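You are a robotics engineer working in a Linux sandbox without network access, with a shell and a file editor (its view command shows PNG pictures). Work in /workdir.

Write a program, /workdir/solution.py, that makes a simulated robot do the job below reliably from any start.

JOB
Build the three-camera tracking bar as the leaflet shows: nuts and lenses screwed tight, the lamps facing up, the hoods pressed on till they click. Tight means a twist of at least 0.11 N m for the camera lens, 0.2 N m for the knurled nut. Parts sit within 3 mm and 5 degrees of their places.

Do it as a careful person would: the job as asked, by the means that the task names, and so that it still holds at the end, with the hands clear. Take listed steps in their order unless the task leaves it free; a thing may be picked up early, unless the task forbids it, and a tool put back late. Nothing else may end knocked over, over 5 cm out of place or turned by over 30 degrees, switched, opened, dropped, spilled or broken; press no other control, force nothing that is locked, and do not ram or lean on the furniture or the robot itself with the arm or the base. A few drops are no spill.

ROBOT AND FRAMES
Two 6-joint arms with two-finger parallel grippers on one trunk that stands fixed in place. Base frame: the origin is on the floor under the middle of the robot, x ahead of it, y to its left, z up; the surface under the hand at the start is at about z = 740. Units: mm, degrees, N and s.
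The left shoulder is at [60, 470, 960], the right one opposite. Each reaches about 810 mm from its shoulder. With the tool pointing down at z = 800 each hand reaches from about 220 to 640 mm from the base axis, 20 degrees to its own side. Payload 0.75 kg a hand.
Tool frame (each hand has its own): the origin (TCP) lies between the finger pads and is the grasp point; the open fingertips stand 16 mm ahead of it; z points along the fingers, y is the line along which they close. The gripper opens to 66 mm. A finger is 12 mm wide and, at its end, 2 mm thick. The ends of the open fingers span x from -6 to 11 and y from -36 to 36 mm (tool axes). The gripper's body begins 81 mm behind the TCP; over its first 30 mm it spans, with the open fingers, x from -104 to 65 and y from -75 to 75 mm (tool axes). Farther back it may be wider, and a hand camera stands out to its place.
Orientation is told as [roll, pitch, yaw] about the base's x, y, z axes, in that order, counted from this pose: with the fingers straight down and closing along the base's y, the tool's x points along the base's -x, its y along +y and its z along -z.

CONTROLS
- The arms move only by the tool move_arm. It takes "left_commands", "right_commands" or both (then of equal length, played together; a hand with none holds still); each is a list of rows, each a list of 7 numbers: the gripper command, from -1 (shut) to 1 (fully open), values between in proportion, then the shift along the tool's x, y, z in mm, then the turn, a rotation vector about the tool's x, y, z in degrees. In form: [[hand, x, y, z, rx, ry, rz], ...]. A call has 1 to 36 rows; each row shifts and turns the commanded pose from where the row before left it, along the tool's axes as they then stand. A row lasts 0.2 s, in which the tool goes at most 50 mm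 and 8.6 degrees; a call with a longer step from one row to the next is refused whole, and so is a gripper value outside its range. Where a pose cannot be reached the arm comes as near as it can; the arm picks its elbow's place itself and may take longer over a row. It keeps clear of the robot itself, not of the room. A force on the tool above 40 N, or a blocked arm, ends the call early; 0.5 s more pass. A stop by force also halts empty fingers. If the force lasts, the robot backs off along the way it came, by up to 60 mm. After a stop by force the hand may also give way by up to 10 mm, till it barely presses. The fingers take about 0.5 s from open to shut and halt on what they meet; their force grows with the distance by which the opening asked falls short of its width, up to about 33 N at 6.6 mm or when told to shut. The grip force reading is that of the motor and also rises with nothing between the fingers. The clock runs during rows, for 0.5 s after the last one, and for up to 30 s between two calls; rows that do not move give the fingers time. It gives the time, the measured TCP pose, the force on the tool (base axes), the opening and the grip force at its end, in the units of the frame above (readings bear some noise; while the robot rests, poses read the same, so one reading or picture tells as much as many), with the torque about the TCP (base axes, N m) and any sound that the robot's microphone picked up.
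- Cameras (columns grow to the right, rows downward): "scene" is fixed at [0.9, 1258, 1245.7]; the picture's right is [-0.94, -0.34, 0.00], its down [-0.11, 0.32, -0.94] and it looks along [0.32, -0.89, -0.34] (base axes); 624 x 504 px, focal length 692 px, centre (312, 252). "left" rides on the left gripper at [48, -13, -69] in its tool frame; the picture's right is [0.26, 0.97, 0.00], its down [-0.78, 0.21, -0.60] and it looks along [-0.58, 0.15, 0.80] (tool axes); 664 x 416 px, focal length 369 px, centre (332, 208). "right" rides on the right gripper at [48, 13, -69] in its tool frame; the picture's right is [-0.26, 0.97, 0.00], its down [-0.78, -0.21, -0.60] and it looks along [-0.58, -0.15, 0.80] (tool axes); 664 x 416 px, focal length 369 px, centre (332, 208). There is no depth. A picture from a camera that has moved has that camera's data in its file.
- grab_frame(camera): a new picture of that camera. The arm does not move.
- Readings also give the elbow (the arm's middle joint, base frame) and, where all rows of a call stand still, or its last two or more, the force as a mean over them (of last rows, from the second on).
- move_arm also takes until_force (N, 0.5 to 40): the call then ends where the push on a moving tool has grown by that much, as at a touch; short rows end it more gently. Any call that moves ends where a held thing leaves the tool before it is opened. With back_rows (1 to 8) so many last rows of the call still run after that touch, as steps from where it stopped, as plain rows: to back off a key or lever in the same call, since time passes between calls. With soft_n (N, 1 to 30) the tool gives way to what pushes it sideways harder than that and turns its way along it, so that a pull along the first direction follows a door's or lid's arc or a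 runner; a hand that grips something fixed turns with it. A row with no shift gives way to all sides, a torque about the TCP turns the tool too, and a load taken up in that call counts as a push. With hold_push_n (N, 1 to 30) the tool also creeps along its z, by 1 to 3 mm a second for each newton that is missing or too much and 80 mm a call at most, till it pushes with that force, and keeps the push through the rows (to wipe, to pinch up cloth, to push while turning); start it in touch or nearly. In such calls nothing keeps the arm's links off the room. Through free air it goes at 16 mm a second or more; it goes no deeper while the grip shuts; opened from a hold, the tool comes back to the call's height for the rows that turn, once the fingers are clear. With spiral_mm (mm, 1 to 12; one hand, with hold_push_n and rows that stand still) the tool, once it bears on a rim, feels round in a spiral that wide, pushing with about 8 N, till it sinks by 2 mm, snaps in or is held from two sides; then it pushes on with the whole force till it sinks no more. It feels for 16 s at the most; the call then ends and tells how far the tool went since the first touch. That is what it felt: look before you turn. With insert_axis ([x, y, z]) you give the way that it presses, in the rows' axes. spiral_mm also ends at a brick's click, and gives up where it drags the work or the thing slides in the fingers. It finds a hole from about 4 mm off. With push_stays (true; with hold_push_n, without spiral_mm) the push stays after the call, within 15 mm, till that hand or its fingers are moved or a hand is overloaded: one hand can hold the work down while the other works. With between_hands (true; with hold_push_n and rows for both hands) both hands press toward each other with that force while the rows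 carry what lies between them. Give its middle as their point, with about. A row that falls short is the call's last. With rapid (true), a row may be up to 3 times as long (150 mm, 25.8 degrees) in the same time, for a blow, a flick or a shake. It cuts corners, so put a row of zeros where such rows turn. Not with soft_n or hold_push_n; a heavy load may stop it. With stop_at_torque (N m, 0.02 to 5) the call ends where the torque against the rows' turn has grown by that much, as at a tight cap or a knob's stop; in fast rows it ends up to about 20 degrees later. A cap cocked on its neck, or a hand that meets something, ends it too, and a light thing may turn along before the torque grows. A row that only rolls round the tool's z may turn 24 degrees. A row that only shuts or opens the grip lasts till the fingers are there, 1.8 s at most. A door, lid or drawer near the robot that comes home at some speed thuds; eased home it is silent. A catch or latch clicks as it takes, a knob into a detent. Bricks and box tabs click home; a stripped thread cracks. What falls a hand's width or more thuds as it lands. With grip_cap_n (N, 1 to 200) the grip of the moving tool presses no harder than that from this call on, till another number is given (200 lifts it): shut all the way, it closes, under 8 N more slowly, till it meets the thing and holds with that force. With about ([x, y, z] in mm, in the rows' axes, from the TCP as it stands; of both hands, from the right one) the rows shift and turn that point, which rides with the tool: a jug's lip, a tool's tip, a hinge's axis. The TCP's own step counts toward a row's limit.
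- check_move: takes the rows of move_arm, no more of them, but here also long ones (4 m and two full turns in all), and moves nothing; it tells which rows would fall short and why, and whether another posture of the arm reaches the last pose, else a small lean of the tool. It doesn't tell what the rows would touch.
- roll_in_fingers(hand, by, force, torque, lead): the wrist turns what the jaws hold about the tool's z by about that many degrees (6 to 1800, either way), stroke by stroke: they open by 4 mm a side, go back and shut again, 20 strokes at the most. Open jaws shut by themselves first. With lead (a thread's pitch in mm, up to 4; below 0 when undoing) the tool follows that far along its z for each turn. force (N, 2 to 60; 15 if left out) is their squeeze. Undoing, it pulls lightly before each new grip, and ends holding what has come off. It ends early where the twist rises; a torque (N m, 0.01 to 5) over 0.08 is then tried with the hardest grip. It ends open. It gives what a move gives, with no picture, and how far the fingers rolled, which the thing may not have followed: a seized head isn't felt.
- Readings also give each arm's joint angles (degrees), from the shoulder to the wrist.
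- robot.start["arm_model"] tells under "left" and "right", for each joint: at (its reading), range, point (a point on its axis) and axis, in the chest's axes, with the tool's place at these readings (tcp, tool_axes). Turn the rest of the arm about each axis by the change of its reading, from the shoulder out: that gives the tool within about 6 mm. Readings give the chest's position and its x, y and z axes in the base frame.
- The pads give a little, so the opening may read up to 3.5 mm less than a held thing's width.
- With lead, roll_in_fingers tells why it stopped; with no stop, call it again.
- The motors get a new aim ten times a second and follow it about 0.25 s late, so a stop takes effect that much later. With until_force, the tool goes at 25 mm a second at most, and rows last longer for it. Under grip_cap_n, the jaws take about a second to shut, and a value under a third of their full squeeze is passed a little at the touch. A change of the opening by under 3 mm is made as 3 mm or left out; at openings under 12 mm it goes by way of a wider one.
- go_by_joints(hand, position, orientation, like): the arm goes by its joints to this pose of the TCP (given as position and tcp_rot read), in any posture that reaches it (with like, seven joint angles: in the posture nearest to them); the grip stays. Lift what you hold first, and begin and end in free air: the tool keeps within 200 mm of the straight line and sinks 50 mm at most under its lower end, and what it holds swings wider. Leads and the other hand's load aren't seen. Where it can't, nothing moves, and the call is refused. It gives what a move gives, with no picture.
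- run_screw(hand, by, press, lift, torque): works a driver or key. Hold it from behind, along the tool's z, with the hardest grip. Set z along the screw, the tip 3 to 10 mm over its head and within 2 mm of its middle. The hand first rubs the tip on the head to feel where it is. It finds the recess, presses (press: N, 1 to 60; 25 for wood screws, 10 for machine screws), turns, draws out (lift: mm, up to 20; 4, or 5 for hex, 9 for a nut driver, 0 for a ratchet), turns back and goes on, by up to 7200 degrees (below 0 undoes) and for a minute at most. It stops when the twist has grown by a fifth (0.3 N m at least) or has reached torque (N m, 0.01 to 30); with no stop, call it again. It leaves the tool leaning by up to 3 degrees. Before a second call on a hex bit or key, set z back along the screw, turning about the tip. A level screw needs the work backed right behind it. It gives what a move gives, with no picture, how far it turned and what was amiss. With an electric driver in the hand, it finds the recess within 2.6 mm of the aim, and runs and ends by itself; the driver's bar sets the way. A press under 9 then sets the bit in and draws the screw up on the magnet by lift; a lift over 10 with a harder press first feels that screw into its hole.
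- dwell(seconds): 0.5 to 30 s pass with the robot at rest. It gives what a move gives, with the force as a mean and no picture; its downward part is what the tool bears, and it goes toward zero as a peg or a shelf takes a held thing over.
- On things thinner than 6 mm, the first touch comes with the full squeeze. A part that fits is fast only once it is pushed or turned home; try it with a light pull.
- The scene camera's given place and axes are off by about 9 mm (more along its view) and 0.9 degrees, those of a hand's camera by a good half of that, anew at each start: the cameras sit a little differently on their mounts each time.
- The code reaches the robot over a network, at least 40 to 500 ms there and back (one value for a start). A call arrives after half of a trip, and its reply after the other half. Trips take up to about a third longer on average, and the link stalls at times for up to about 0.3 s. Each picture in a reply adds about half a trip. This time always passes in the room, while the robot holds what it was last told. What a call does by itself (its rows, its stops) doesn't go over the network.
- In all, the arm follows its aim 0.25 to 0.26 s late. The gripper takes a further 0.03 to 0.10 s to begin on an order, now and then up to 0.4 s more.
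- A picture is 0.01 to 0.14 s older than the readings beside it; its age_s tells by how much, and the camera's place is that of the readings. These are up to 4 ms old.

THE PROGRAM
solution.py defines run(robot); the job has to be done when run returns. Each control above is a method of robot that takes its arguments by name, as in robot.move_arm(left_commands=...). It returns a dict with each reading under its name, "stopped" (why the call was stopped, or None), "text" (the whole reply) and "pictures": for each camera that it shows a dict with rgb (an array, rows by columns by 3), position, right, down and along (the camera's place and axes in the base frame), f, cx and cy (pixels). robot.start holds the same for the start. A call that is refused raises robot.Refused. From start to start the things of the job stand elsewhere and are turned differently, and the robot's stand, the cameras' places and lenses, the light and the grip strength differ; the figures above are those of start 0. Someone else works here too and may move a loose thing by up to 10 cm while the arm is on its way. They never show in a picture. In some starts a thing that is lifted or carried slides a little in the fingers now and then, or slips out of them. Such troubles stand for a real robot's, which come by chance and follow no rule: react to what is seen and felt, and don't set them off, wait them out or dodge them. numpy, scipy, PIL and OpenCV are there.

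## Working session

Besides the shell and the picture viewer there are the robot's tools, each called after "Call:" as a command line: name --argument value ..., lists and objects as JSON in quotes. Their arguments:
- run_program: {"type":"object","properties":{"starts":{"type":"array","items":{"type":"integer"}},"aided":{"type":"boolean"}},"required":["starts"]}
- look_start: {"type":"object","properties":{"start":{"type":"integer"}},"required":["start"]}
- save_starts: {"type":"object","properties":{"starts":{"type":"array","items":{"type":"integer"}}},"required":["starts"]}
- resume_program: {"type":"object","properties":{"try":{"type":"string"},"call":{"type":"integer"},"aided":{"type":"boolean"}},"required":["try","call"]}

Start 0 reads:
t: 0.0
left_position: [388.0, 231.7, 1003.4]
left_tcp_rot: [0.7, 1.0, -0.2]
left_ft_force: [0.5, 0.2, 0.1]
left_moment: [0.06, -0.02, 0.01]
left_opening: 66.0
left_finger_force: 0.1
left_joint angles: [36.0, 10.4, 0.0, 87.6, 0.0, 83.3, 35.7]
left_elbow: [151.0, 403.9, 1243.9]
right_position: [286.7, -25.0, 1051.6]
right_tcp_rot: [-1.1, 0.6, 0.5]
right_ft_force: [0.7, -0.7, 0.3]
right_moment: [-0.01, 0.02, 0.03]
right_opening: 66.0
right_finger_force: 0.1
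right_joint angles: [63.0, 32.8, 0.0, 43.5, 0.1, 105.0, 62.4]
right_elbow: [157.1, -281.2, 1179.9]
chest position: [-0.0, -0.0, 959.9]
chest axes: [[1.0, 0.0, 0.0], [0.0, 1.0, 0.0], [0.0, 0.0, 1.0]]
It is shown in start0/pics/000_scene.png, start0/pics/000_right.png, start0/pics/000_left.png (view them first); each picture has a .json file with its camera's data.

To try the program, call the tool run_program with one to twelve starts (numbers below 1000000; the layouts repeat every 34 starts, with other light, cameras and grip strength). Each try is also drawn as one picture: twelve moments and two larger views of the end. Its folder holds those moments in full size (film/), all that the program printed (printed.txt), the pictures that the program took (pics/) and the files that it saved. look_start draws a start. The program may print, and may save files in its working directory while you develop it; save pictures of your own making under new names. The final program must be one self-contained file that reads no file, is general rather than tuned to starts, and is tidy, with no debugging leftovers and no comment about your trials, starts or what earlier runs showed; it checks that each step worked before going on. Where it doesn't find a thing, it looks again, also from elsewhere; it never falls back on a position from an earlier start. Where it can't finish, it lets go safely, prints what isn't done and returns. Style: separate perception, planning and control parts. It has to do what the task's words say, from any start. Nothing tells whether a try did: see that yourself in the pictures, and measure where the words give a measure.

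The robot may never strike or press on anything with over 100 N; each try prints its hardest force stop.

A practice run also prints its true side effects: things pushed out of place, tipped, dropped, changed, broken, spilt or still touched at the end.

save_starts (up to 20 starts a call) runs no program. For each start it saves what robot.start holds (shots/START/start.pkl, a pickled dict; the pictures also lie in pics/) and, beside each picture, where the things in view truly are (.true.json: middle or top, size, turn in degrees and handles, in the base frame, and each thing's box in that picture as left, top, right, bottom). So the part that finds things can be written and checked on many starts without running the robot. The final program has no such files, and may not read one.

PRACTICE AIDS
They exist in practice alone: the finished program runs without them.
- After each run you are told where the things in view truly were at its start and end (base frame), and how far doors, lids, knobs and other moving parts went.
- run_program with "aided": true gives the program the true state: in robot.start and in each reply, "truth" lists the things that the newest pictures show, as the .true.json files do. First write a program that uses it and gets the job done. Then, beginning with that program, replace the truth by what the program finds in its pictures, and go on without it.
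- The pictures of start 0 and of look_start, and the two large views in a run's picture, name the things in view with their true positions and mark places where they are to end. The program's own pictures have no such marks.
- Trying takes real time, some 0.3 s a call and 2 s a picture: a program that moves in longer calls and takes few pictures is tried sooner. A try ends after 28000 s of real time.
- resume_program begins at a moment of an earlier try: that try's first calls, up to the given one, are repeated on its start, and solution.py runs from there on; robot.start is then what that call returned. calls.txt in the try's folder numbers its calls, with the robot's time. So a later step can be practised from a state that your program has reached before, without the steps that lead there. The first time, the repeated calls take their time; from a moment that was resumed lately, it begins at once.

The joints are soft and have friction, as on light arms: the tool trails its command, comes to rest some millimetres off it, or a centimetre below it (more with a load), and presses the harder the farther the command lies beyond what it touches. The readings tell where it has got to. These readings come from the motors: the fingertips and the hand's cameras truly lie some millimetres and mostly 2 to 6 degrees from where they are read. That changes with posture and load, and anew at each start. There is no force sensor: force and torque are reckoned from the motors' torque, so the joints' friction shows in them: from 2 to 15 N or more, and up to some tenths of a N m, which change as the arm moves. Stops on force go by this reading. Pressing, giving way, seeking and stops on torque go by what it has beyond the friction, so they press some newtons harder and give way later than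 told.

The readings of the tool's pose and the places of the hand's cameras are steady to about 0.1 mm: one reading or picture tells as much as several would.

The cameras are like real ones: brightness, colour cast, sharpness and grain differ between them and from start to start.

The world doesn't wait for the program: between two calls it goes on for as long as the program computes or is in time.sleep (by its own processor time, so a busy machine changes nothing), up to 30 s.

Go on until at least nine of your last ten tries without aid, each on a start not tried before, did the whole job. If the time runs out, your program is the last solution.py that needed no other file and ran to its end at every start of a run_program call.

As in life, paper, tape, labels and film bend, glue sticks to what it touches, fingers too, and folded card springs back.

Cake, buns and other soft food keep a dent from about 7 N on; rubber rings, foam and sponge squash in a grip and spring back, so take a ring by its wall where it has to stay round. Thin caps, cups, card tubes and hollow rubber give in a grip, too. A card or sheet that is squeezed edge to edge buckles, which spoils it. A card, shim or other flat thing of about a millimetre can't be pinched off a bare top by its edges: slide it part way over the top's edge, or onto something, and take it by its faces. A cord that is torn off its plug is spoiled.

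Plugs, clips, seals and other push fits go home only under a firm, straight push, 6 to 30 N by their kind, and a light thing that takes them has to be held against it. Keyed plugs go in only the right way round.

```bash
cd /workdir; ls -laR . | head -100; nproc; free -g; python3 -V
```

```text
.:
total 16
drwxr-xr-x  4 agent agent 4096 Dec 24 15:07 .
drwxr-xr-x 22 root  root  4096 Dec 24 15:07 ..
drwxr-xr-x  2 agent agent 4096 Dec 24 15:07 pics
drwxr-xr-x  3 agent agent 4096 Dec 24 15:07 start0

./pics:
total 8
drwxr-xr-x 2 agent agent 4096 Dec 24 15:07 .
drwxr-xr-x 4 agent agent 4096 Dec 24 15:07 ..

./start0:
total 12
drwxr-xr-x 3 agent agent 4096 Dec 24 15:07 .
drwxr-xr-x 4 agent agent 4096 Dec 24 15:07 ..
drwxr-xr-x 2 agent agent 4096 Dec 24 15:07 pics

./start0/pics:
total 1212
drwxr-xr-x 2 agent agent   4096 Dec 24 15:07 .
drwxr-xr-x 3 agent agent   4096 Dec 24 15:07 ..
-rw-r--r-- 1 agent agent    194 Jan  1  1970 000_left.json
-rw-r--r-- 1 agent agent 317599 Jan  1  1970 000_left.png
-rw-r--r-- 1 agent agent    196 Jan  1  1970 000_right.json
-rw-r--r-- 1 agent agent 400806 Jan  1  1970 000_right.png
-rw-r--r-- 1 agent agent    196 Jan  1  1970 000_scene.json
-rw-r--r-- 1 agent agent 499407 Jan  1  1970 000_scene.png
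2
               total        used        free      shared  buff/cache   available
Mem:               3           0           3           0           0           3
Swap:              0           0           0
Python 3.13.15
```

View /workdir/start0/pics/000_scene.png

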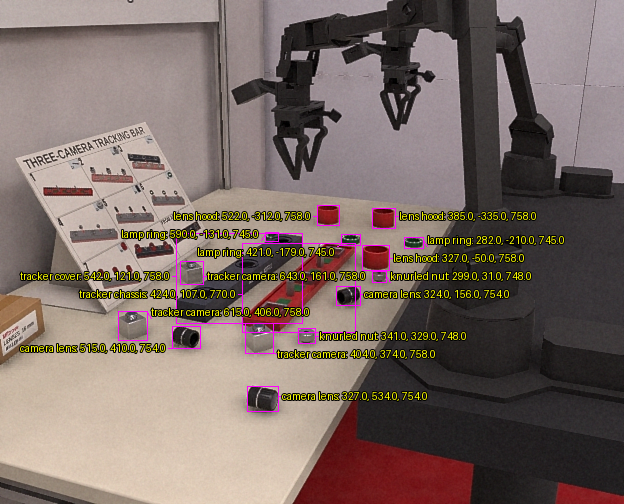

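View /workdir/start0/pics/000_right.png

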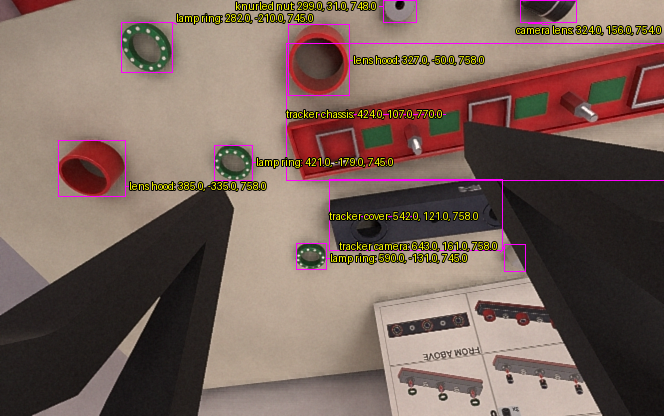

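View /workdir/start0/pics/000_left.png

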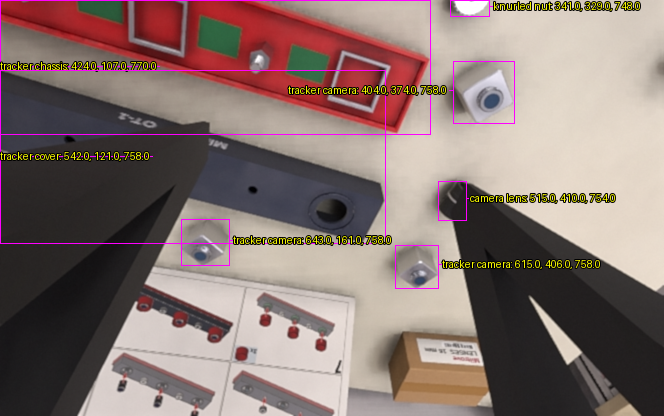

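Call:
save_starts --starts '[0,1,2,3,4,5,6,7,8,9,10,11,12,13,14,15,16,17,18,19]'

```text
shots/0: start.pkl, pics/000_scene.true.json, pics/000_right.true.json, pics/000_left.true.json
shots/1: start.pkl, pics/000_scene.true.json, pics/000_right.true.json, pics/000_left.true.json
shots/2: start.pkl, pics/000_scene.true.json, pics/000_right.true.json, pics/000_left.true.json
shots/3: start.pkl, pics/000_scene.true.json, pics/000_right.true.json, pics/000_left.true.json
shots/4: start.pkl, pics/000_scene.true.json, pics/000_right.true.json, pics/000_left.true.json
shots/5: start.pkl, pics/000_scene.true.json, pics/000_right.true.json, pics/000_left.true.json
shots/6: start.pkl, pics/000_scene.true.json, pics/000_right.true.json, pics/000_left.true.json
shots/7: start.pkl, pics/000_scene.true.json, pics/000_right.true.json, pics/000_left.true.json
shots/8: start.pkl, pics/000_scene.true.json, pics/000_right.true.json, pics/000_left.true.json
shots/9: start.pkl, pics/000_scene.true.json, pics/000_right.true.json, pics/000_left.true.json
shots/10: start.pkl, pics/000_scene.true.json, pics/000_right.true.json, pics/000_left.true.json
shots/11: start.pkl, pics/000_scene.true.json, pics/000_right.true.json, pics/000_left.true.json
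shots/12: start.pkl, pics/000_scene.true.json, pics/000_right.true.json, pics/000_left.true.json
shots/13: start.pkl, pics/000_scene.true.json, pics/000_right.true.json, pics/000_left.true.json
shots/14: start.pkl, pics/000_scene.true.json, pics/000_right.true.json, pics/000_left.true.json
shots/15: start.pkl, pics/000_scene.true.json, pics/000_right.true.json, pics/000_left.true.json
shots/16: start.pkl, pics/000_scene.true.json, pics/000_right.true.json, pics/000_left.true.json
shots/17: start.pkl, pics/000_scene.true.json, pics/000_right.true.json, pics/000_left.true.json
shots/18: start.pkl, pics/000_scene.true.json, pics/000_right.true.json, pics/000_left.true.json
shots/19: start.pkl, pics/000_scene.true.json, pics/000_right.true.json, pics/000_left.true.json
```

```bash
cd /workdir; cat start0/pics/*.json; pip list 2>/dev/null
```

```text
{"position": [342.4, 218.6, 1072.2], "right": [-0.2543, 0.967, 0.017], "down": [0.7859, 0.1963, 0.5864], "along": [0.5637, 0.1625, -0.8098], "f": 368.8, "cx": 332.0, "cy": 208.0, "age_s": 0.116}{"position": [239.9, -11.5, 1121.6], "right": [0.2458, 0.9692, -0.0194], "down": [0.7833, -0.1868, 0.5929], "along": [0.5709, -0.161, -0.805], "f": 368.8, "cx": 332.0, "cy": 208.0, "age_s": 0.105}{"position": [0.9, 1258.0, 1245.7], "right": [-0.9413, -0.3375, 0.0], "down": [-0.1142, 0.3184, -0.9411], "along": [0.3176, -0.8858, -0.3382], "f": 692.4, "cx": 312.0, "cy": 252.0, "age_s": 0.098}
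```

```bash
cd /workdir; ls shots/0 shots/0/pics; cat shots/0/pics/000_scene.true.json; echo; python3 -c "
import pickle
d=pickle.load(open('shots/0/start.pkl','rb'))
for k,v in d.items():
    if k=='pictures':
        for c,p in v.items(): print(c,{a:(b.shape if a=='rgb' else b) for a,b in p.items()})
    else: print(k,':',v)
"; python3 -c "
import numpy, scipy, cv2, PIL; print(numpy.__version__, scipy.__version__, cv2.__version__, PIL.__version__)
import pkgutil; print([m.name for m in pkgutil.iter_modules() if 'site-packages' in str(m.module_finder)])"; which gcc g++ cc clang
```

```text
shots/0:
pics
start.pkl

shots/0/pics:
000_left.json
000_left.png
000_left.true.json
000_right.json
000_right.png
000_right.true.json
000_scene.json
000_scene.png
000_scene.true.json
{"time_s": 0.0, "things": [{"name": "tracker chassis", "centre": [424.0, 107.0, 770.0], "size": [420.0, 68.0, 60.0], "yaw": -91.0, "tilt": 0, "foot_top_z": [740.0, 800.0], "box": [242, 243, 355, 332]}, {"name": "tracker cover", "centre": [542.0, 121.0, 758.0], "size": [410.0, 58.0, 36.0], "yaw": 87.0, "tilt": 0, "foot_top_z": [740.0, 776.0], "box": [176, 233, 302, 323]}, {"name": "tracker camera", "centre": [404.0, 374.0, 758.0], "size": [34.0, 34.0, 37.0], "yaw": -39.0, "tilt": 0, "foot_top_z": [740.0, 777.0], "box": [245, 323, 273, 353]}, {"name": "lamp ring", "centre": [590.0, -131.0, 745.0], "size": [43.0, 43.0, 11.0], "yaw": 26.0, "tilt": 0, "foot_top_z": [740.0, 751.0], "box": [265, 232, 278, 241]}, {"name": "tracker camera", "centre": [615.0, 406.0, 758.0], "size": [34.0, 34.0, 37.0], "yaw": -26.0, "tilt": 0, "foot_top_z": [740.0, 777.0], "box": [118, 311, 147, 340]}, {"name": "lamp ring", "centre": [282.0, -210.0, 745.0], "size": [43.0, 43.0, 11.0], "yaw": 139.0, "tilt": 0, "foot_top_z": [740.0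, 751.0], "box": [404, 237, 423, 248]}, {"name": "tracker camera", "centre": [643.0, 161.0, 758.0], "size": [34.0, 34.0, 37.0], "yaw": 141.0, "tilt": 0, "foot_top_z": [740.0, 777.0], "box": [180, 261, 203, 284]}, {"name": "lamp ring", "centre": [421.0, -179.0, 745.0], "size": [43.0, 43.0, 11.0], "yaw": -154.0, "tilt": 0, "foot_top_z": [740.0, 751.0], "box": [341, 234, 360, 245]}, {"name": "camera lens", "centre": [515.0, 410.0, 754.0], "size": [28.0, 28.0, 34.0], "yaw": -10.0, "tilt": 90, "foot_top_z": [740.0, 768.0], "box": [172, 326, 200, 348]}, {"name": "lens hood", "centre": [327.0, -50.0, 758.0], "size": [55.0, 55.0, 36.0], "yaw": 59.0, "tilt": 0, "foot_top_z": [740.0, 776.0], "box": [362, 245, 389, 270]}, {"name": "camera lens", "centre": [327.0, 534.0, 754.0], "size": [28.0, 28.0, 34.0], "yaw": 178.0, "tilt": 90, "foot_top_z": [740.0, 768.0], "box": [247, 386, 278, 411]}, {"name": "lens hood", "centre": [522.0, -312.0, 758.0], "size": [55.0, 55.0, 36.0], "yaw": 26.0, "tilt": 0, "foot_top_z": [740.0, 776.0], "box": [317, 205, 339, 225]}, {"name": "camera lens", "centre": [324.0, 156.0, 754.0], "size": [28.0, 28.0, 34.0], "yaw": -124.0, "tilt": 90, "foot_top_z": [740.0, 768.0], "box": [336, 286, 360, 305]}, {"name": "lens hood", "centre": [385.0, -335.0, 758.0], "size": [55.0, 55.0, 36.0], "yaw": -90.0, "tilt": 0, "foot_top_z": [740.0, 776.0], "box": [372, 208, 395, 228]}, {"name": "knurled nut", "centre": [299.0, 31.0, 748.0], "size": [27.0, 27.0, 16.0], "yaw": 46.0, "tilt": 0, "foot_top_z": [740.0, 756.0], "box": [372, 271, 386, 282]}, {"name": "knurled nut", "centre": [341.0, 329.0, 748.0], "size": [27.0, 27.0, 16.0], "yaw": -160.0, "tilt": 0, "foot_top_z": [740.0, 756.0], "box": [298, 328, 315, 343]}]}
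stopped : None
text : t: 0.0
left_position: [388.0, 231.7, 1003.4]
left_tcp_rot: [0.7, 1.0, -0.2]
left_ft_force: [0.5, 0.2, 0.1]
left_moment: [0.06, -0.02, 0.01]
left_opening: 66.0
left_finger_force: 0.1
left_joint angles: [36.0, 10.4, 0.0, 87.6, 0.0, 83.3, 35.7]
left_elbow: [151.0, 403.9, 1243.9]
right_position: [286.7, -25.0, 1051.6]
right_tcp_rot: [-1.1, 0.6, 0.5]
right_ft_force: [0.7, -0.7, 0.3]
right_moment: [-0.01, 0.02, 0.03]
right_opening: 66.0
right_finger_force: 0.1
right_joint angles: [63.0, 32.8, 0.0, 43.5, 0.1, 105.0, 62.4]
right_elbow: [157.1, -281.2, 1179.9]
chest position: [-0.0, -0.0, 959.9]
chest axes: [[1.0, 0.0, 0.0], [0.0, 1.0, 0.0], [0.0, 0.0, 1.0]]
t : 0.0
left_position : [388.0, 231.7, 1003.4]
left_tcp_rot : [0.7, 1.0, -0.2]
left_ft_force : [0.5, 0.2, 0.1]
left_moment : [0.06, -0.02, 0.01]
left_opening : 66.0
left_finger_force : 0.1
left_joint angles : [36.0, 10.4, 0.0, 87.6, 0.0, 83.3, 35.7]
left_elbow : [151.0, 403.9, 1243.9]
right_position : [286.7, -25.0, 1051.6]
right_tcp_rot : [-1.1, 0.6, 0.5]
right_ft_force : [0.7, -0.7, 0.3]
right_moment : [-0.01, 0.02, 0.03]
right_opening : 66.0
right_finger_force : 0.1
right_joint angles : [63.0, 32.8, 0.0, 43.5, 0.1, 105.0, 62.4]
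right_elbow : [157.1, -281.2, 1179.9]
chest position : [-0.0, -0.0, 959.9]
chest axes : [[1.0, 0.0, 0.0], [0.0, 1.0, 0.0], [0.0, 0.0, 1.0]]
scene {'position': array([9.0000e-01, 1.2580e+03, 1.2457e+03]), 'right': array([-0.9413, -0.3375,  0.    ]), 'down': array([-0.1142,  0.3184, -0.9411]), 'along': array([ 0.3176, -0.8858, -0.3382]), 'f': 692.4, 'cx': 312.0, 'cy': 252.0, 'age_s': 0.098, 'rgb': (504, 624, 3)}
right {'position': array([ 239.9,  -11.5, 1121.6]), 'right': array([ 0.2458,  0.9692, -0.0194]), 'down': array([ 0.7833, -0.1868,  0.5929]), 'along': array([ 0.5709, -0.161 , -0.805 ]), 'f': 368.8, 'cx': 332.0, 'cy': 208.0, 'age_s': 0.105, 'rgb': (416, 664, 3)}
left {'position': array([ 342.4,  218.6, 1072.2]), 'right': array([-0.2543,  0.967 ,  0.017 ]), 'down': array([0.7859, 0.1963, 0.5864]), 'along': array([ 0.5637,  0.1625, -0.8098]), 'f': 368.8, 'cx': 332.0, 'cy': 208.0, 'age_s': 0.116, 'rgb': (416, 664, 3)}
arm_model : {'left': {'at': [35.96, 10.37, 0.0, 87.6, 0.05, 83.3, 35.75], 'range': [[-175.0, 175.0], [-104.0, 70.0], [0.0, 0.0], [2.0, 178.0], [-175.0, 175.0], [-105.0, 126.0], [-175.0, 175.0]], 'point': [[60.0, 470.0, -48.0], [60.0, 470.0, 0.0], [60.0, 470.0, 0.0], [151.1, 403.9, 284.4], [311.4, 287.6, 256.7], [391.6, 229.4, 242.8], [389.7, 230.7, 138.1]], 'axis': [[0.0, 0.0, -1.0], [0.5873, 0.8094, 0.0], [0.0, 0.0, 0.0], [0.5873, 0.8094, 0.0], [-0.8016, 0.5816, 0.1386], [0.5872, 0.8095, -0.0008], [0.0185, -0.0124, 0.9998]], 'slides': [False, False, False, False, False, False, False], 'tcp': [388.0, 231.9, 43.1], 'tool_axes': [[-0.9998, 0.0028, 0.0177], [0.003, 0.9999, 0.0123], [-0.0177, 0.0124, -0.9998]]}, 'right': {'at': [62.98, 32.78, 0.0, 43.5, 0.08, 104.97, 62.44], 'range': [[-175.0, 175.0], [-104.0, 70.0], [0.0, 0.0], [2.0, 178.0], [-175.0, 175.0],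 [-105.0, 126.0], [-175.0, 175.0]], 'point': [[60.0, -470.0, -48.1], [60.0, -470.0, 0.0], [60.0, -470.0, 0.0], [156.5, -280.7, 220.0], [244.8, -107.6, 267.4], [288.9, -21.1, 291.2], [287.8, -23.1, 186.5]], 'axis': [[0.0, 0.0, 1.0], [-0.8909, 0.4543, 0.0], [0.0, 0.0, 0.0], [-0.8909, 0.4543, 0.0], [0.4413, 0.8654, 0.2373], [-0.891, 0.454, 0.0013], [-0.011, -0.0188, -0.9998]], 'slides': [False, False, False, False, False, False, False], 'tcp': [286.8, -24.8, 91.5], 'tool_axes': [[-0.9999, -0.0089, 0.0104], [-0.0091, 0.9998, -0.0187], [-0.0102, -0.0188, -0.9998]]}}
2.3.5 1.16.1 4.12.0 12.3.0
['OpenGL', 'PIL', 'absl', 'etils', 'fsspec', 'glfw', 'importlib_resources', 'mujoco', 'numpy', 'scipy', 'typing_extensions', 'zipp']which: no gcc in (/usr/local/sbin:/usr/local/bin:/usr/sbin:/usr/bin:/sbin:/bin)
which: no g++ in (/usr/local/sbin:/usr/local/bin:/usr/sbin:/usr/bin:/sbin:/bin)
which: no cc in (/usr/local/sbin:/usr/local/bin:/usr/sbin:/usr/bin:/sbin:/bin)
which: no clang in (/usr/local/sbin:/usr/local/bin:/usr/sbin:/usr/bin:/sbin:/bin)
```

View /workdir/shots/0/pics/000_scene.png

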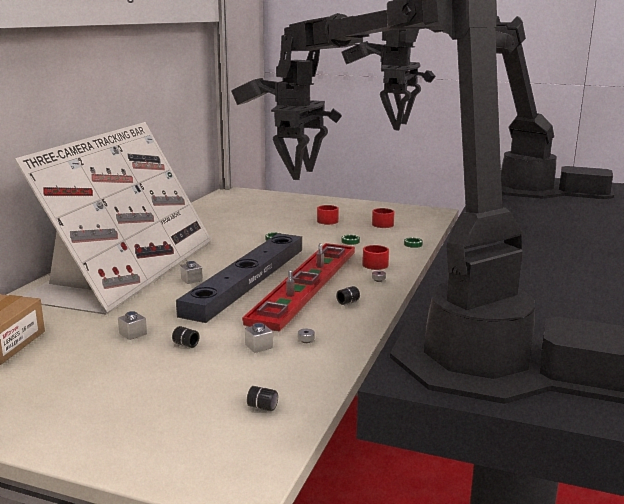

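```bash
cd /workdir; mkdir -p tools view; cat > tools/montage.py <<'E'
import sys, cv2, numpy as np
def montage(files, cols, scale=1.0, out='view/m.png', label=True):
    ims=[]
    for f in files:
        im=cv2.imread(f) if isinstance(f,str) else f
        im=cv2.resize(im,None,fx=scale,fy=scale,interpolation=cv2.INTER_AREA if scale<1 else cv2.INTER_CUBIC)
        if label and isinstance(f,str): cv2.putText(im,f[-34:],(3,12),cv2.FONT_HERSHEY_SIMPLEX,0.4,(0,255,255),1)
        ims.append(im)
    h=max(i.shape[0] for i in ims); w=max(i.shape[1] for i in ims)
    rows=(len(ims)+cols-1)//cols
    M=np.zeros((rows*h,cols*w,3),np.uint8)
    for k,i in enumerate(ims):
        M[k//cols*h:k//cols*h+i.shape[0],k%cols*w:k%cols*w+i.shape[1]]=i
    cv2.imwrite(out,M)
if __name__=='__main__':
    montage(sys.argv[4:],int(sys.argv[2]),float(sys.argv[3]),sys.argv[1])
E
python3 tools/montage.py view/m.png 3 1 shots/{1,2,3,4,5,6,7,8,9}/pics/000_scene.png
```

```text
(no output)
```

View /workdir/view/m.png

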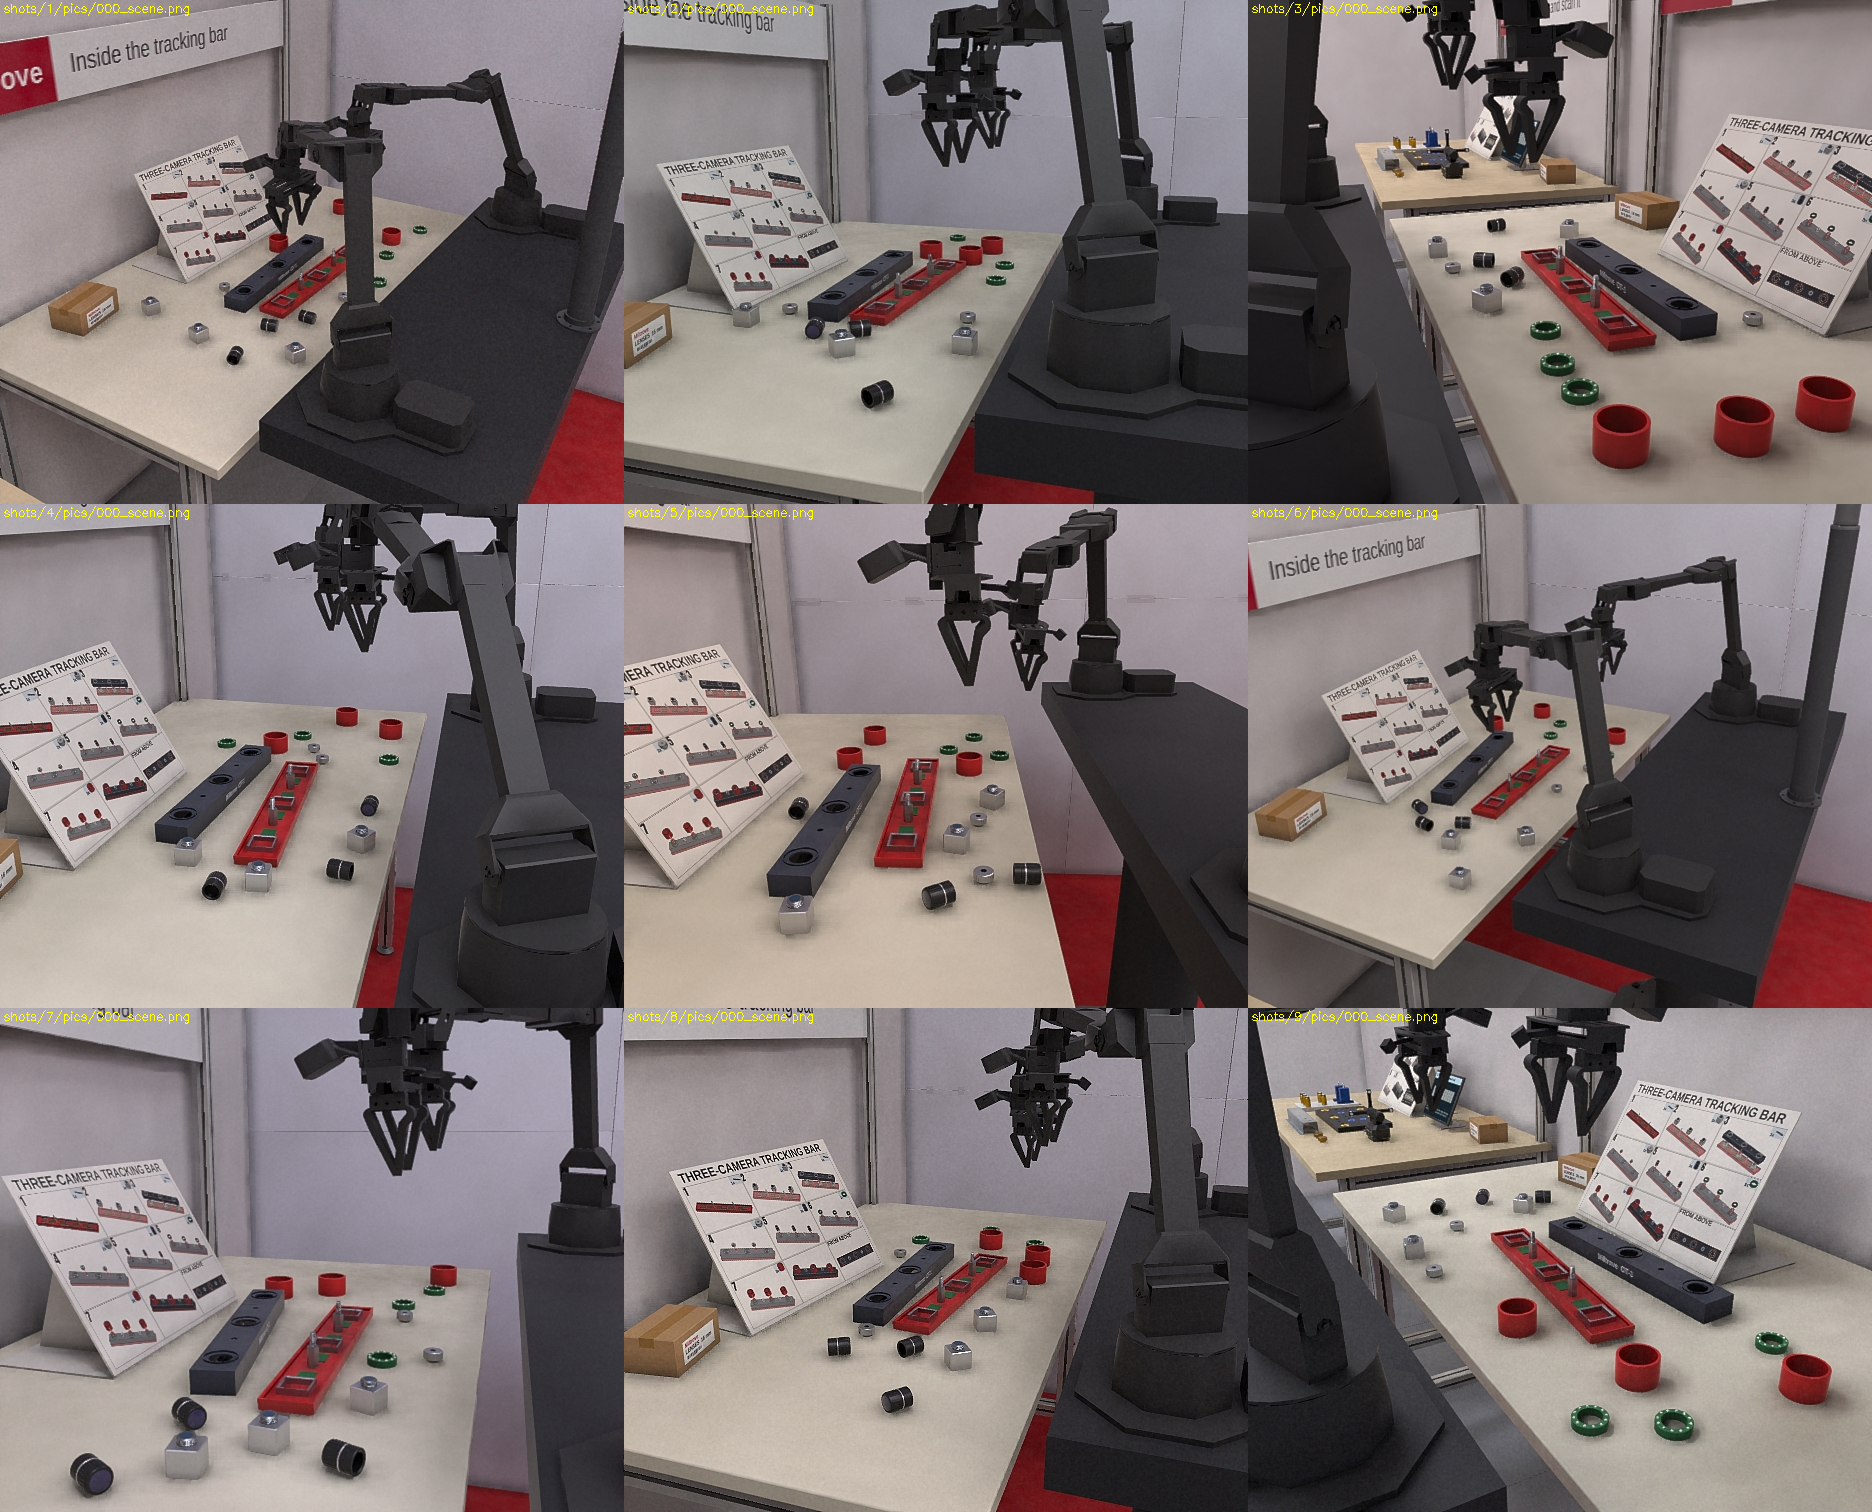

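Call:
save_starts --starts '[20,21,22,23,24,25,26,27,28,29,30,31,32,33,34,35]'

```text
shots/20: start.pkl, pics/000_scene.true.json, pics/000_right.true.json, pics/000_left.true.json
shots/21: start.pkl, pics/000_scene.true.json, pics/000_right.true.json, pics/000_left.true.json
shots/22: start.pkl, pics/000_scene.true.json, pics/000_right.true.json, pics/000_left.true.json
shots/23: start.pkl, pics/000_scene.true.json, pics/000_right.true.json, pics/000_left.true.json
shots/24: start.pkl, pics/000_scene.true.json, pics/000_right.true.json, pics/000_left.true.json
shots/25: start.pkl, pics/000_scene.true.json, pics/000_right.true.json, pics/000_left.true.json
shots/26: start.pkl, pics/000_scene.true.json, pics/000_right.true.json, pics/000_left.true.json
shots/27: start.pkl, pics/000_scene.true.json, pics/000_right.true.json, pics/000_left.true.json
shots/28: start.pkl, pics/000_scene.true.json, pics/000_right.true.json, pics/000_left.true.json
shots/29: start.pkl, pics/000_scene.true.json, pics/000_right.true.json, pics/000_left.true.json
shots/30: start.pkl, pics/000_scene.true.json, pics/000_right.true.json, pics/000_left.true.json
shots/31: start.pkl, pics/000_scene.true.json, pics/000_right.true.json, pics/000_left.true.json
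shots/32: start.pkl, pics/000_scene.true.json, pics/000_right.true.json, pics/000_left.true.json
shots/33: start.pkl, pics/000_scene.true.json, pics/000_right.true.json, pics/000_left.true.json
shots/34: start.pkl, pics/000_scene.true.json, pics/000_right.true.json, pics/000_left.true.json
shots/35: start.pkl, pics/000_scene.true.json, pics/000_right.true.json, pics/000_left.true.json
```

```bash
cd /workdir; cat > tools/layouts.py <<'E'
import json,glob,pickle,numpy as np,cv2,sys
sys.path.insert(0,'tools')
from montage import montage
def things(s):
    T={}
    for c in ['scene','left','right']:
        for t in json.load(open(f'shots/{s}/pics/000_{c}.true.json'))['things']:
            T[(t['name'],tuple(t['centre']))]=t
    return list(T.values())
if __name__=='__main__':
  ims=[]
  col={'tracker chassis':(0,0,255),'tracker cover':(90,60,60),'tracker camera':(150,150,150),'lamp ring':(0,160,0),'camera lens':(0,0,0),'lens hood':(0,0,200),'knurled nut':(255,0,0)}
  from collections import Counter
  for s in range(36):
    T=things(s); d=pickle.load(open(f'shots/{s}/start.pkl','rb'))
    im=np.full((300,620,3),230,np.uint8)
    P=lambda x,y:(int(310-y*0.45),int(340-x*0.45))
    for t in T:
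        c=t['centre'];a=np.radians(t['yaw']);sx,sy,sz=t['size']
        if t['name']=='camera lens': sx=34
        pts=[P(c[0]+np.cos(a)*u*sx/2-np.sin(a)*v*sy/2,c[1]+np.sin(a)*u*sx/2+np.cos(a)*v*sy/2) for u,v in[(1,1),(1,-1),(-1,-1),(-1,1)]]
        if t['name'] in('lamp ring','lens hood','knurled nut'): cv2.circle(im,P(*c[:2]),int(sx*0.225),col[t['name']],2)
        else: cv2.polylines(im,[np.array(pts)],True,col.get(t['name'],(255,0,255)),2)
    cv2.putText(im,str(s),(3,20),0,0.7,(0,0,0),2)
    for y in(470,-470):
        for r in (250,600): cv2.circle(im,P(60,y),int(r*.45),(200,200,120),1)
    ims.append(im)
    ch=[t for t in T if t['name']=='tracker chassis'][0];cv=[t for t in T if t['name']=='tracker cover'][0]
    print(s,len(T),'ch',ch['centre'],ch['yaw'],'cv',cv['centre'],cv['yaw'],cv['tilt'],d['left_position'],d['right_position'],d['chest position'],[round(p['f']) for p in d['pictures'].values()],[p['rgb'].shape[:2] for p in d['pictures'].values()],sorted(set((t['name'][-4:],t['tilt']) for t in T if t['tilt'])))
  montage(ims[:18],3,1,'view/l1.png');montage(ims[18:],3,1,'view/l2.png')
E
python3 tools/layouts.py
```

```text
0 16 ch [424.0, 107.0, 770.0] -91.0 cv [542.0, 121.0, 758.0] 87.0 0 [388.0, 231.7, 1003.4] [286.7, -25.0, 1051.6] [-0.0, -0.0, 959.9] [692, 369, 369] [(504, 624), (416, 664), (416, 664)] [('lens', 90)]
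1 16 ch [430.0, -24.0, 770.0] -91.0 cv [533.0, 4.0, 758.0] 93.0 0 [366.8, 200.0, 998.4] [342.9, -80.6, 1023.2] [-0.1, 0.0, 959.9] [692, 369, 369] [(504, 624), (416, 664), (416, 664)] [('lens', 90)]
2 16 ch [455.0, -57.0, 770.0] -95.0 cv [555.0, -50.0, 758.0] -90.0 0 [333.6, 116.2, 1032.4] [325.7, -137.2, 1035.5] [-0.1, -0.0, 960.0] [692, 369, 369] [(504, 624), (416, 664), (416, 664)] [('lens', 90)]
3 16 ch [459.0, 32.0, 770.0] -91.0 cv [551.0, 30.0, 758.0] -89.0 0 [279.2, 77.2, 1079.9] [325.4, -136.9, 1004.7] [-0.2, 0.0, 959.9] [624, 369, 369] [(504, 624), (416, 664), (416, 664)] [('lens', 90)]
4 16 ch [440.0, -58.0, 770.0] 94.0 cv [570.0, -98.0, 758.0] -93.0 0 [287.9, 25.3, 1074.4] [392.3, -265.4, 1054.1] [0.1, 0.0, 959.9] [692, 369, 369] [(504, 624), (416, 664), (416, 664)] [('lens', 90)]
5 16 ch [480.0, 50.0, 770.0] -90.0 cv [598.0, 129.0, 758.0] 87.0 0 [385.8, 296.0, 1028.2] [279.1, -70.2, 950.2] [-0.2, 0.0, 960.1] [527, 369, 369] [(504, 624), (416, 664), (416, 664)] [('lens', 90)]
6 16 ch [469.0, 35.0, 770.0] -89.0 cv [622.0, 32.0, 758.0] -81.0 0 [423.1, 230.5, 991.0] [323.7, -141.1, 1011.1] [-0.1, 0.0, 960.0] [692, 369, 369] [(504, 624), (416, 664), (416, 664)] [('lens', 90)]
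7 16 ch [446.0, 2.0, 770.0] -89.0 cv [580.0, -20.0, 758.0] -80.0 0 [328.9, 131.8, 1028.4] [317.8, -154.9, 1044.7] [-0.0, -0.1, 960.0] [674, 369, 369] [(504, 624), (416, 664), (416, 664)] [('lens', 90)]
8 16 ch [454.0, 7.0, 770.0] -95.0 cv [555.0, 0.0, 758.0] -90.0 0 [280.4, 72.1, 1067.8] [363.8, -204.7, 979.2] [-0.0, 0.1, 960.0] [692, 369, 369] [(504, 624), (416, 664), (416, 664)] [('lens', 90)]
9 16 ch [485.0, -125.0, 770.0] 84.0 cv [618.0, -154.0, 758.0] -86.0 0 [351.1, 36.9, 1028.1] [388.5, -343.8, 1053.1] [0.0, -0.1, 960.0] [639, 369, 369] [(504, 624), (416, 664), (416, 664)] [('lens', 90)]
10 16 ch [453.0, -36.0, 770.0] -93.0 cv [596.0, -70.0, 758.0] -94.0 0 [279.5, 76.0, 1072.6] [333.9, -250.5, 1055.1] [-0.2, 0.2, 960.1] [612, 369, 369] [(504, 624), (416, 664), (416, 664)] [('lens', 90)]
11 14 ch [425.0, 45.0, 770.0] -92.0 cv [553.0, -17.0, 758.0] 97.0 0 [369.2, 195.7, 1022.3] [340.7, -89.8, 1001.7] [0.1, 0.0, 959.9] [692, 369, 369] [(504, 624), (416, 664), (416, 664)] [('lens', 90)]
12 16 ch [430.0, -50.0, 770.0] -90.0 cv [557.0, 4.0, 758.0] 89.0 0 [350.5, 38.7, 1029.4] [336.3, -248.5, 1052.0] [0.1, -0.0, 959.8] [598, 369, 369] [(504, 624), (416, 664), (416, 664)] [('lens', 90)]
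13 16 ch [445.0, 57.0, 770.0] -93.0 cv [591.0, 77.0, 758.0] -97.0 0 [370.7, 193.2, 998.8] [337.7, -99.9, 950.1] [0.1, -0.2, 959.9] [692, 369, 369] [(504, 624), (416, 664), (416, 664)] [('lens', 90)]
14 16 ch [556.0, -36.0, 770.0] -88.0 cv [678.0, -98.0, 758.0] -90.0 0 [281.0, 67.6, 1072.4] [307.7, -174.7, 1063.7] [0.0, -0.0, 960.0] [610, 369, 369] [(504, 624), (416, 664), (416, 664)] [('lens', 90)]
15 16 ch [472.0, -40.0, 770.0] -90.0 cv [604.0, 7.0, 758.0] -103.0 0 [335.5, 111.6, 982.9] [448.1, -305.8, 972.7] [-0.1, 0.1, 960.0] [692, 369, 369] [(504, 624), (416, 664), (416, 664)] [('lens', 90)]
16 16 ch [434.0, -45.0, 770.0] -87.0 cv [636.0, -110.0, 758.0] -84.0 0 [329.5, 128.0, 980.0] [450.8, -286.9, 987.6] [0.1, 0.0, 960.0] [662, 369, 369] [(504, 624), (416, 664), (416, 664)] [('lens', 90)]
17 16 ch [448.0, -53.0, 770.0] -98.0 cv [586.0, -116.0, 758.0] -93.0 0 [343.3, 83.6, 1000.2] [310.1, -170.2, 1071.6] [0.0, -0.1, 959.9] [599, 369, 369] [(504, 624), (416, 664), (416, 664)] [('lens', 90)]
18 16 ch [505.0, 40.0, 770.0] -90.0 cv [628.0, 19.0, 758.0] -94.0 0 [379.1, 174.1, 988.5] [271.7, -97.5, 1076.1] [-0.1, -0.0, 959.9] [505, 369, 369] [(504, 624), (416, 664), (416, 664)] [('lens', 90)]
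19 16 ch [498.0, 74.0, 770.0] -92.0 cv [631.0, 100.0, 758.0] -95.0 0 [373.7, 185.9, 981.9] [323.6, -141.9, 1012.7] [0.1, -0.1, 960.0] [682, 369, 369] [(504, 624), (416, 664), (416, 664)] [('lens', 90)]
20 16 ch [449.0, 9.0, 770.0] -92.0 cv [566.0, 7.0, 758.0] -86.0 0 [335.2, 111.8, 985.4] [318.7, -153.1, 1014.4] [-0.1, 0.1, 960.0] [692, 369, 369] [(504, 624), (416, 664), (416, 664)] [('lens', 90)]
21 16 ch [485.0, -5.0, 770.0] -94.0 cv [628.0, 78.0, 758.0] -101.0 0 [323.4, 142.7, 1020.0] [385.4, -157.3, 972.1] [0.1, 0.0, 959.9] [692, 369, 369] [(504, 624), (416, 664), (416, 664)] [('lens', 90)]
22 16 ch [430.0, -50.0, 770.0] -90.0 cv [560.0, -12.0, 758.0] -105.0 0 [333.6, 116.4, 989.5] [365.6, -201.4, 992.3] [0.1, -0.0, 960.1] [425, 369, 369] [(504, 624), (416, 664), (416, 664)] [('lens', 90)]
23 16 ch [514.0, 32.0, 770.0] -92.0 cv [643.0, 65.0, 758.0] -84.0 0 [368.4, 264.9, 1025.0] [336.9, -102.1, 985.3] [0.2, -0.2, 960.1] [613, 369, 369] [(504, 624), (416, 664), (416, 664)] [('lens', 90)]
24 16 ch [487.0, 126.0, 770.0] -90.0 cv [638.0, 109.0, 758.0] -83.0 0 [413.4, 319.8, 1024.5] [279.0, -73.0, 1028.3] [-0.2, -0.1, 960.0] [601, 369, 369] [(504, 624), (416, 664), (416, 664)] [('lens', 90)]
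25 16 ch [453.0, 3.0, 770.0] -90.0 cv [572.0, -57.0, 758.0] 86.0 0 [322.1, 146.5, 1038.7] [330.6, -124.1, 993.6] [0.0, -0.0, 959.9] [658, 369, 369] [(504, 624), (416, 664), (416, 664)] [('lens', 90)]
26 16 ch [512.0, -64.0, 770.0] -97.0 cv [642.0, -103.0, 758.0] 88.0 0 [345.4, 74.1, 1026.9] [353.3, -223.9, 1074.8] [0.1, 0.1, 959.9] [558, 369, 369] [(504, 624), (416, 664), (416, 664)] [('lens', 90)]
27 16 ch [508.0, -30.0, 770.0] -92.0 cv [621.0, -64.0, 758.0] -89.0 0 [318.6, 154.5, 1041.4] [379.2, -174.1, 985.0] [-0.1, -0.0, 960.1] [625, 369, 369] [(504, 624), (416, 664), (416, 664)] [('lens', 90)]
28 16 ch [449.0, -4.0, 770.0] -88.0 cv [568.0, 7.0, 758.0] -97.0 0 [317.2, 157.4, 1051.5] [313.5, -164.0, 1068.5] [-0.0, 0.1, 960.1] [621, 369, 369] [(504, 624), (416, 664), (416, 664)] [('lens', 90)]
29 16 ch [424.0, 58.0, 770.0] -89.0 cv [567.0, 85.0, 758.0] -79.0 0 [265.5, 116.2, 1074.2] [332.2, -118.3, 998.9] [0.1, -0.0, 959.9] [572, 369, 369] [(504, 624), (416, 664), (416, 664)] [('lens', 90)]
30 16 ch [459.0, 24.0, 770.0] -91.0 cv [590.0, 0.0, 758.0] -95.0 0 [346.8, 348.0, 1012.3] [286.4, -27.1, 1036.1] [-0.1, 0.0, 960.1] [594, 369, 369] [(504, 624), (416, 664), (416, 664)] [('lens', 90)]
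31 16 ch [478.0, 56.0, 770.0] -92.0 cv [605.0, 50.0, 758.0] -90.0 0 [336.7, 248.7, 1058.3] [339.4, -93.6, 1027.7] [-0.2, 0.1, 960.0] [565, 369, 369] [(504, 624), (416, 664), (416, 664)] [('lens', 90)]
32 16 ch [469.0, 59.0, 770.0] -82.0 cv [607.0, 106.0, 758.0] 89.0 0 [375.9, 182.5, 1001.6] [271.6, -99.1, 1053.9] [0.1, 0.1, 959.9] [585, 369, 369] [(504, 624), (416, 664), (416, 664)] [('lens', 90)]
33 15 ch [472.0, -67.0, 770.0] -89.0 cv [596.0, 36.0, 758.0] -98.0 0 [286.8, 34.4, 1054.7] [428.9, -357.0, 1016.9] [0.0, -0.0, 960.0] [692, 369, 369] [(504, 624), (416, 664), (416, 664)] [('lens', 90)]
34 16 ch [424.0, 107.0, 770.0] -91.0 cv [542.0, 121.0, 758.0] 87.0 0 [343.8, 237.7, 1057.0] [342.6, -80.4, 1010.2] [0.1, 0.0, 960.1] [567, 369, 369] [(504, 624), (416, 664), (416, 664)] [('lens', 90)]
35 16 ch [430.0, -24.0, 770.0] -91.0 cv [533.0, 4.0, 758.0] 93.0 0 [378.1, 177.5, 980.1] [327.9, -131.1, 1036.3] [-0.1, 0.0, 960.0] [692, 369, 369] [(504, 624), (416, 664), (416, 664)] [('lens', 90)]
```

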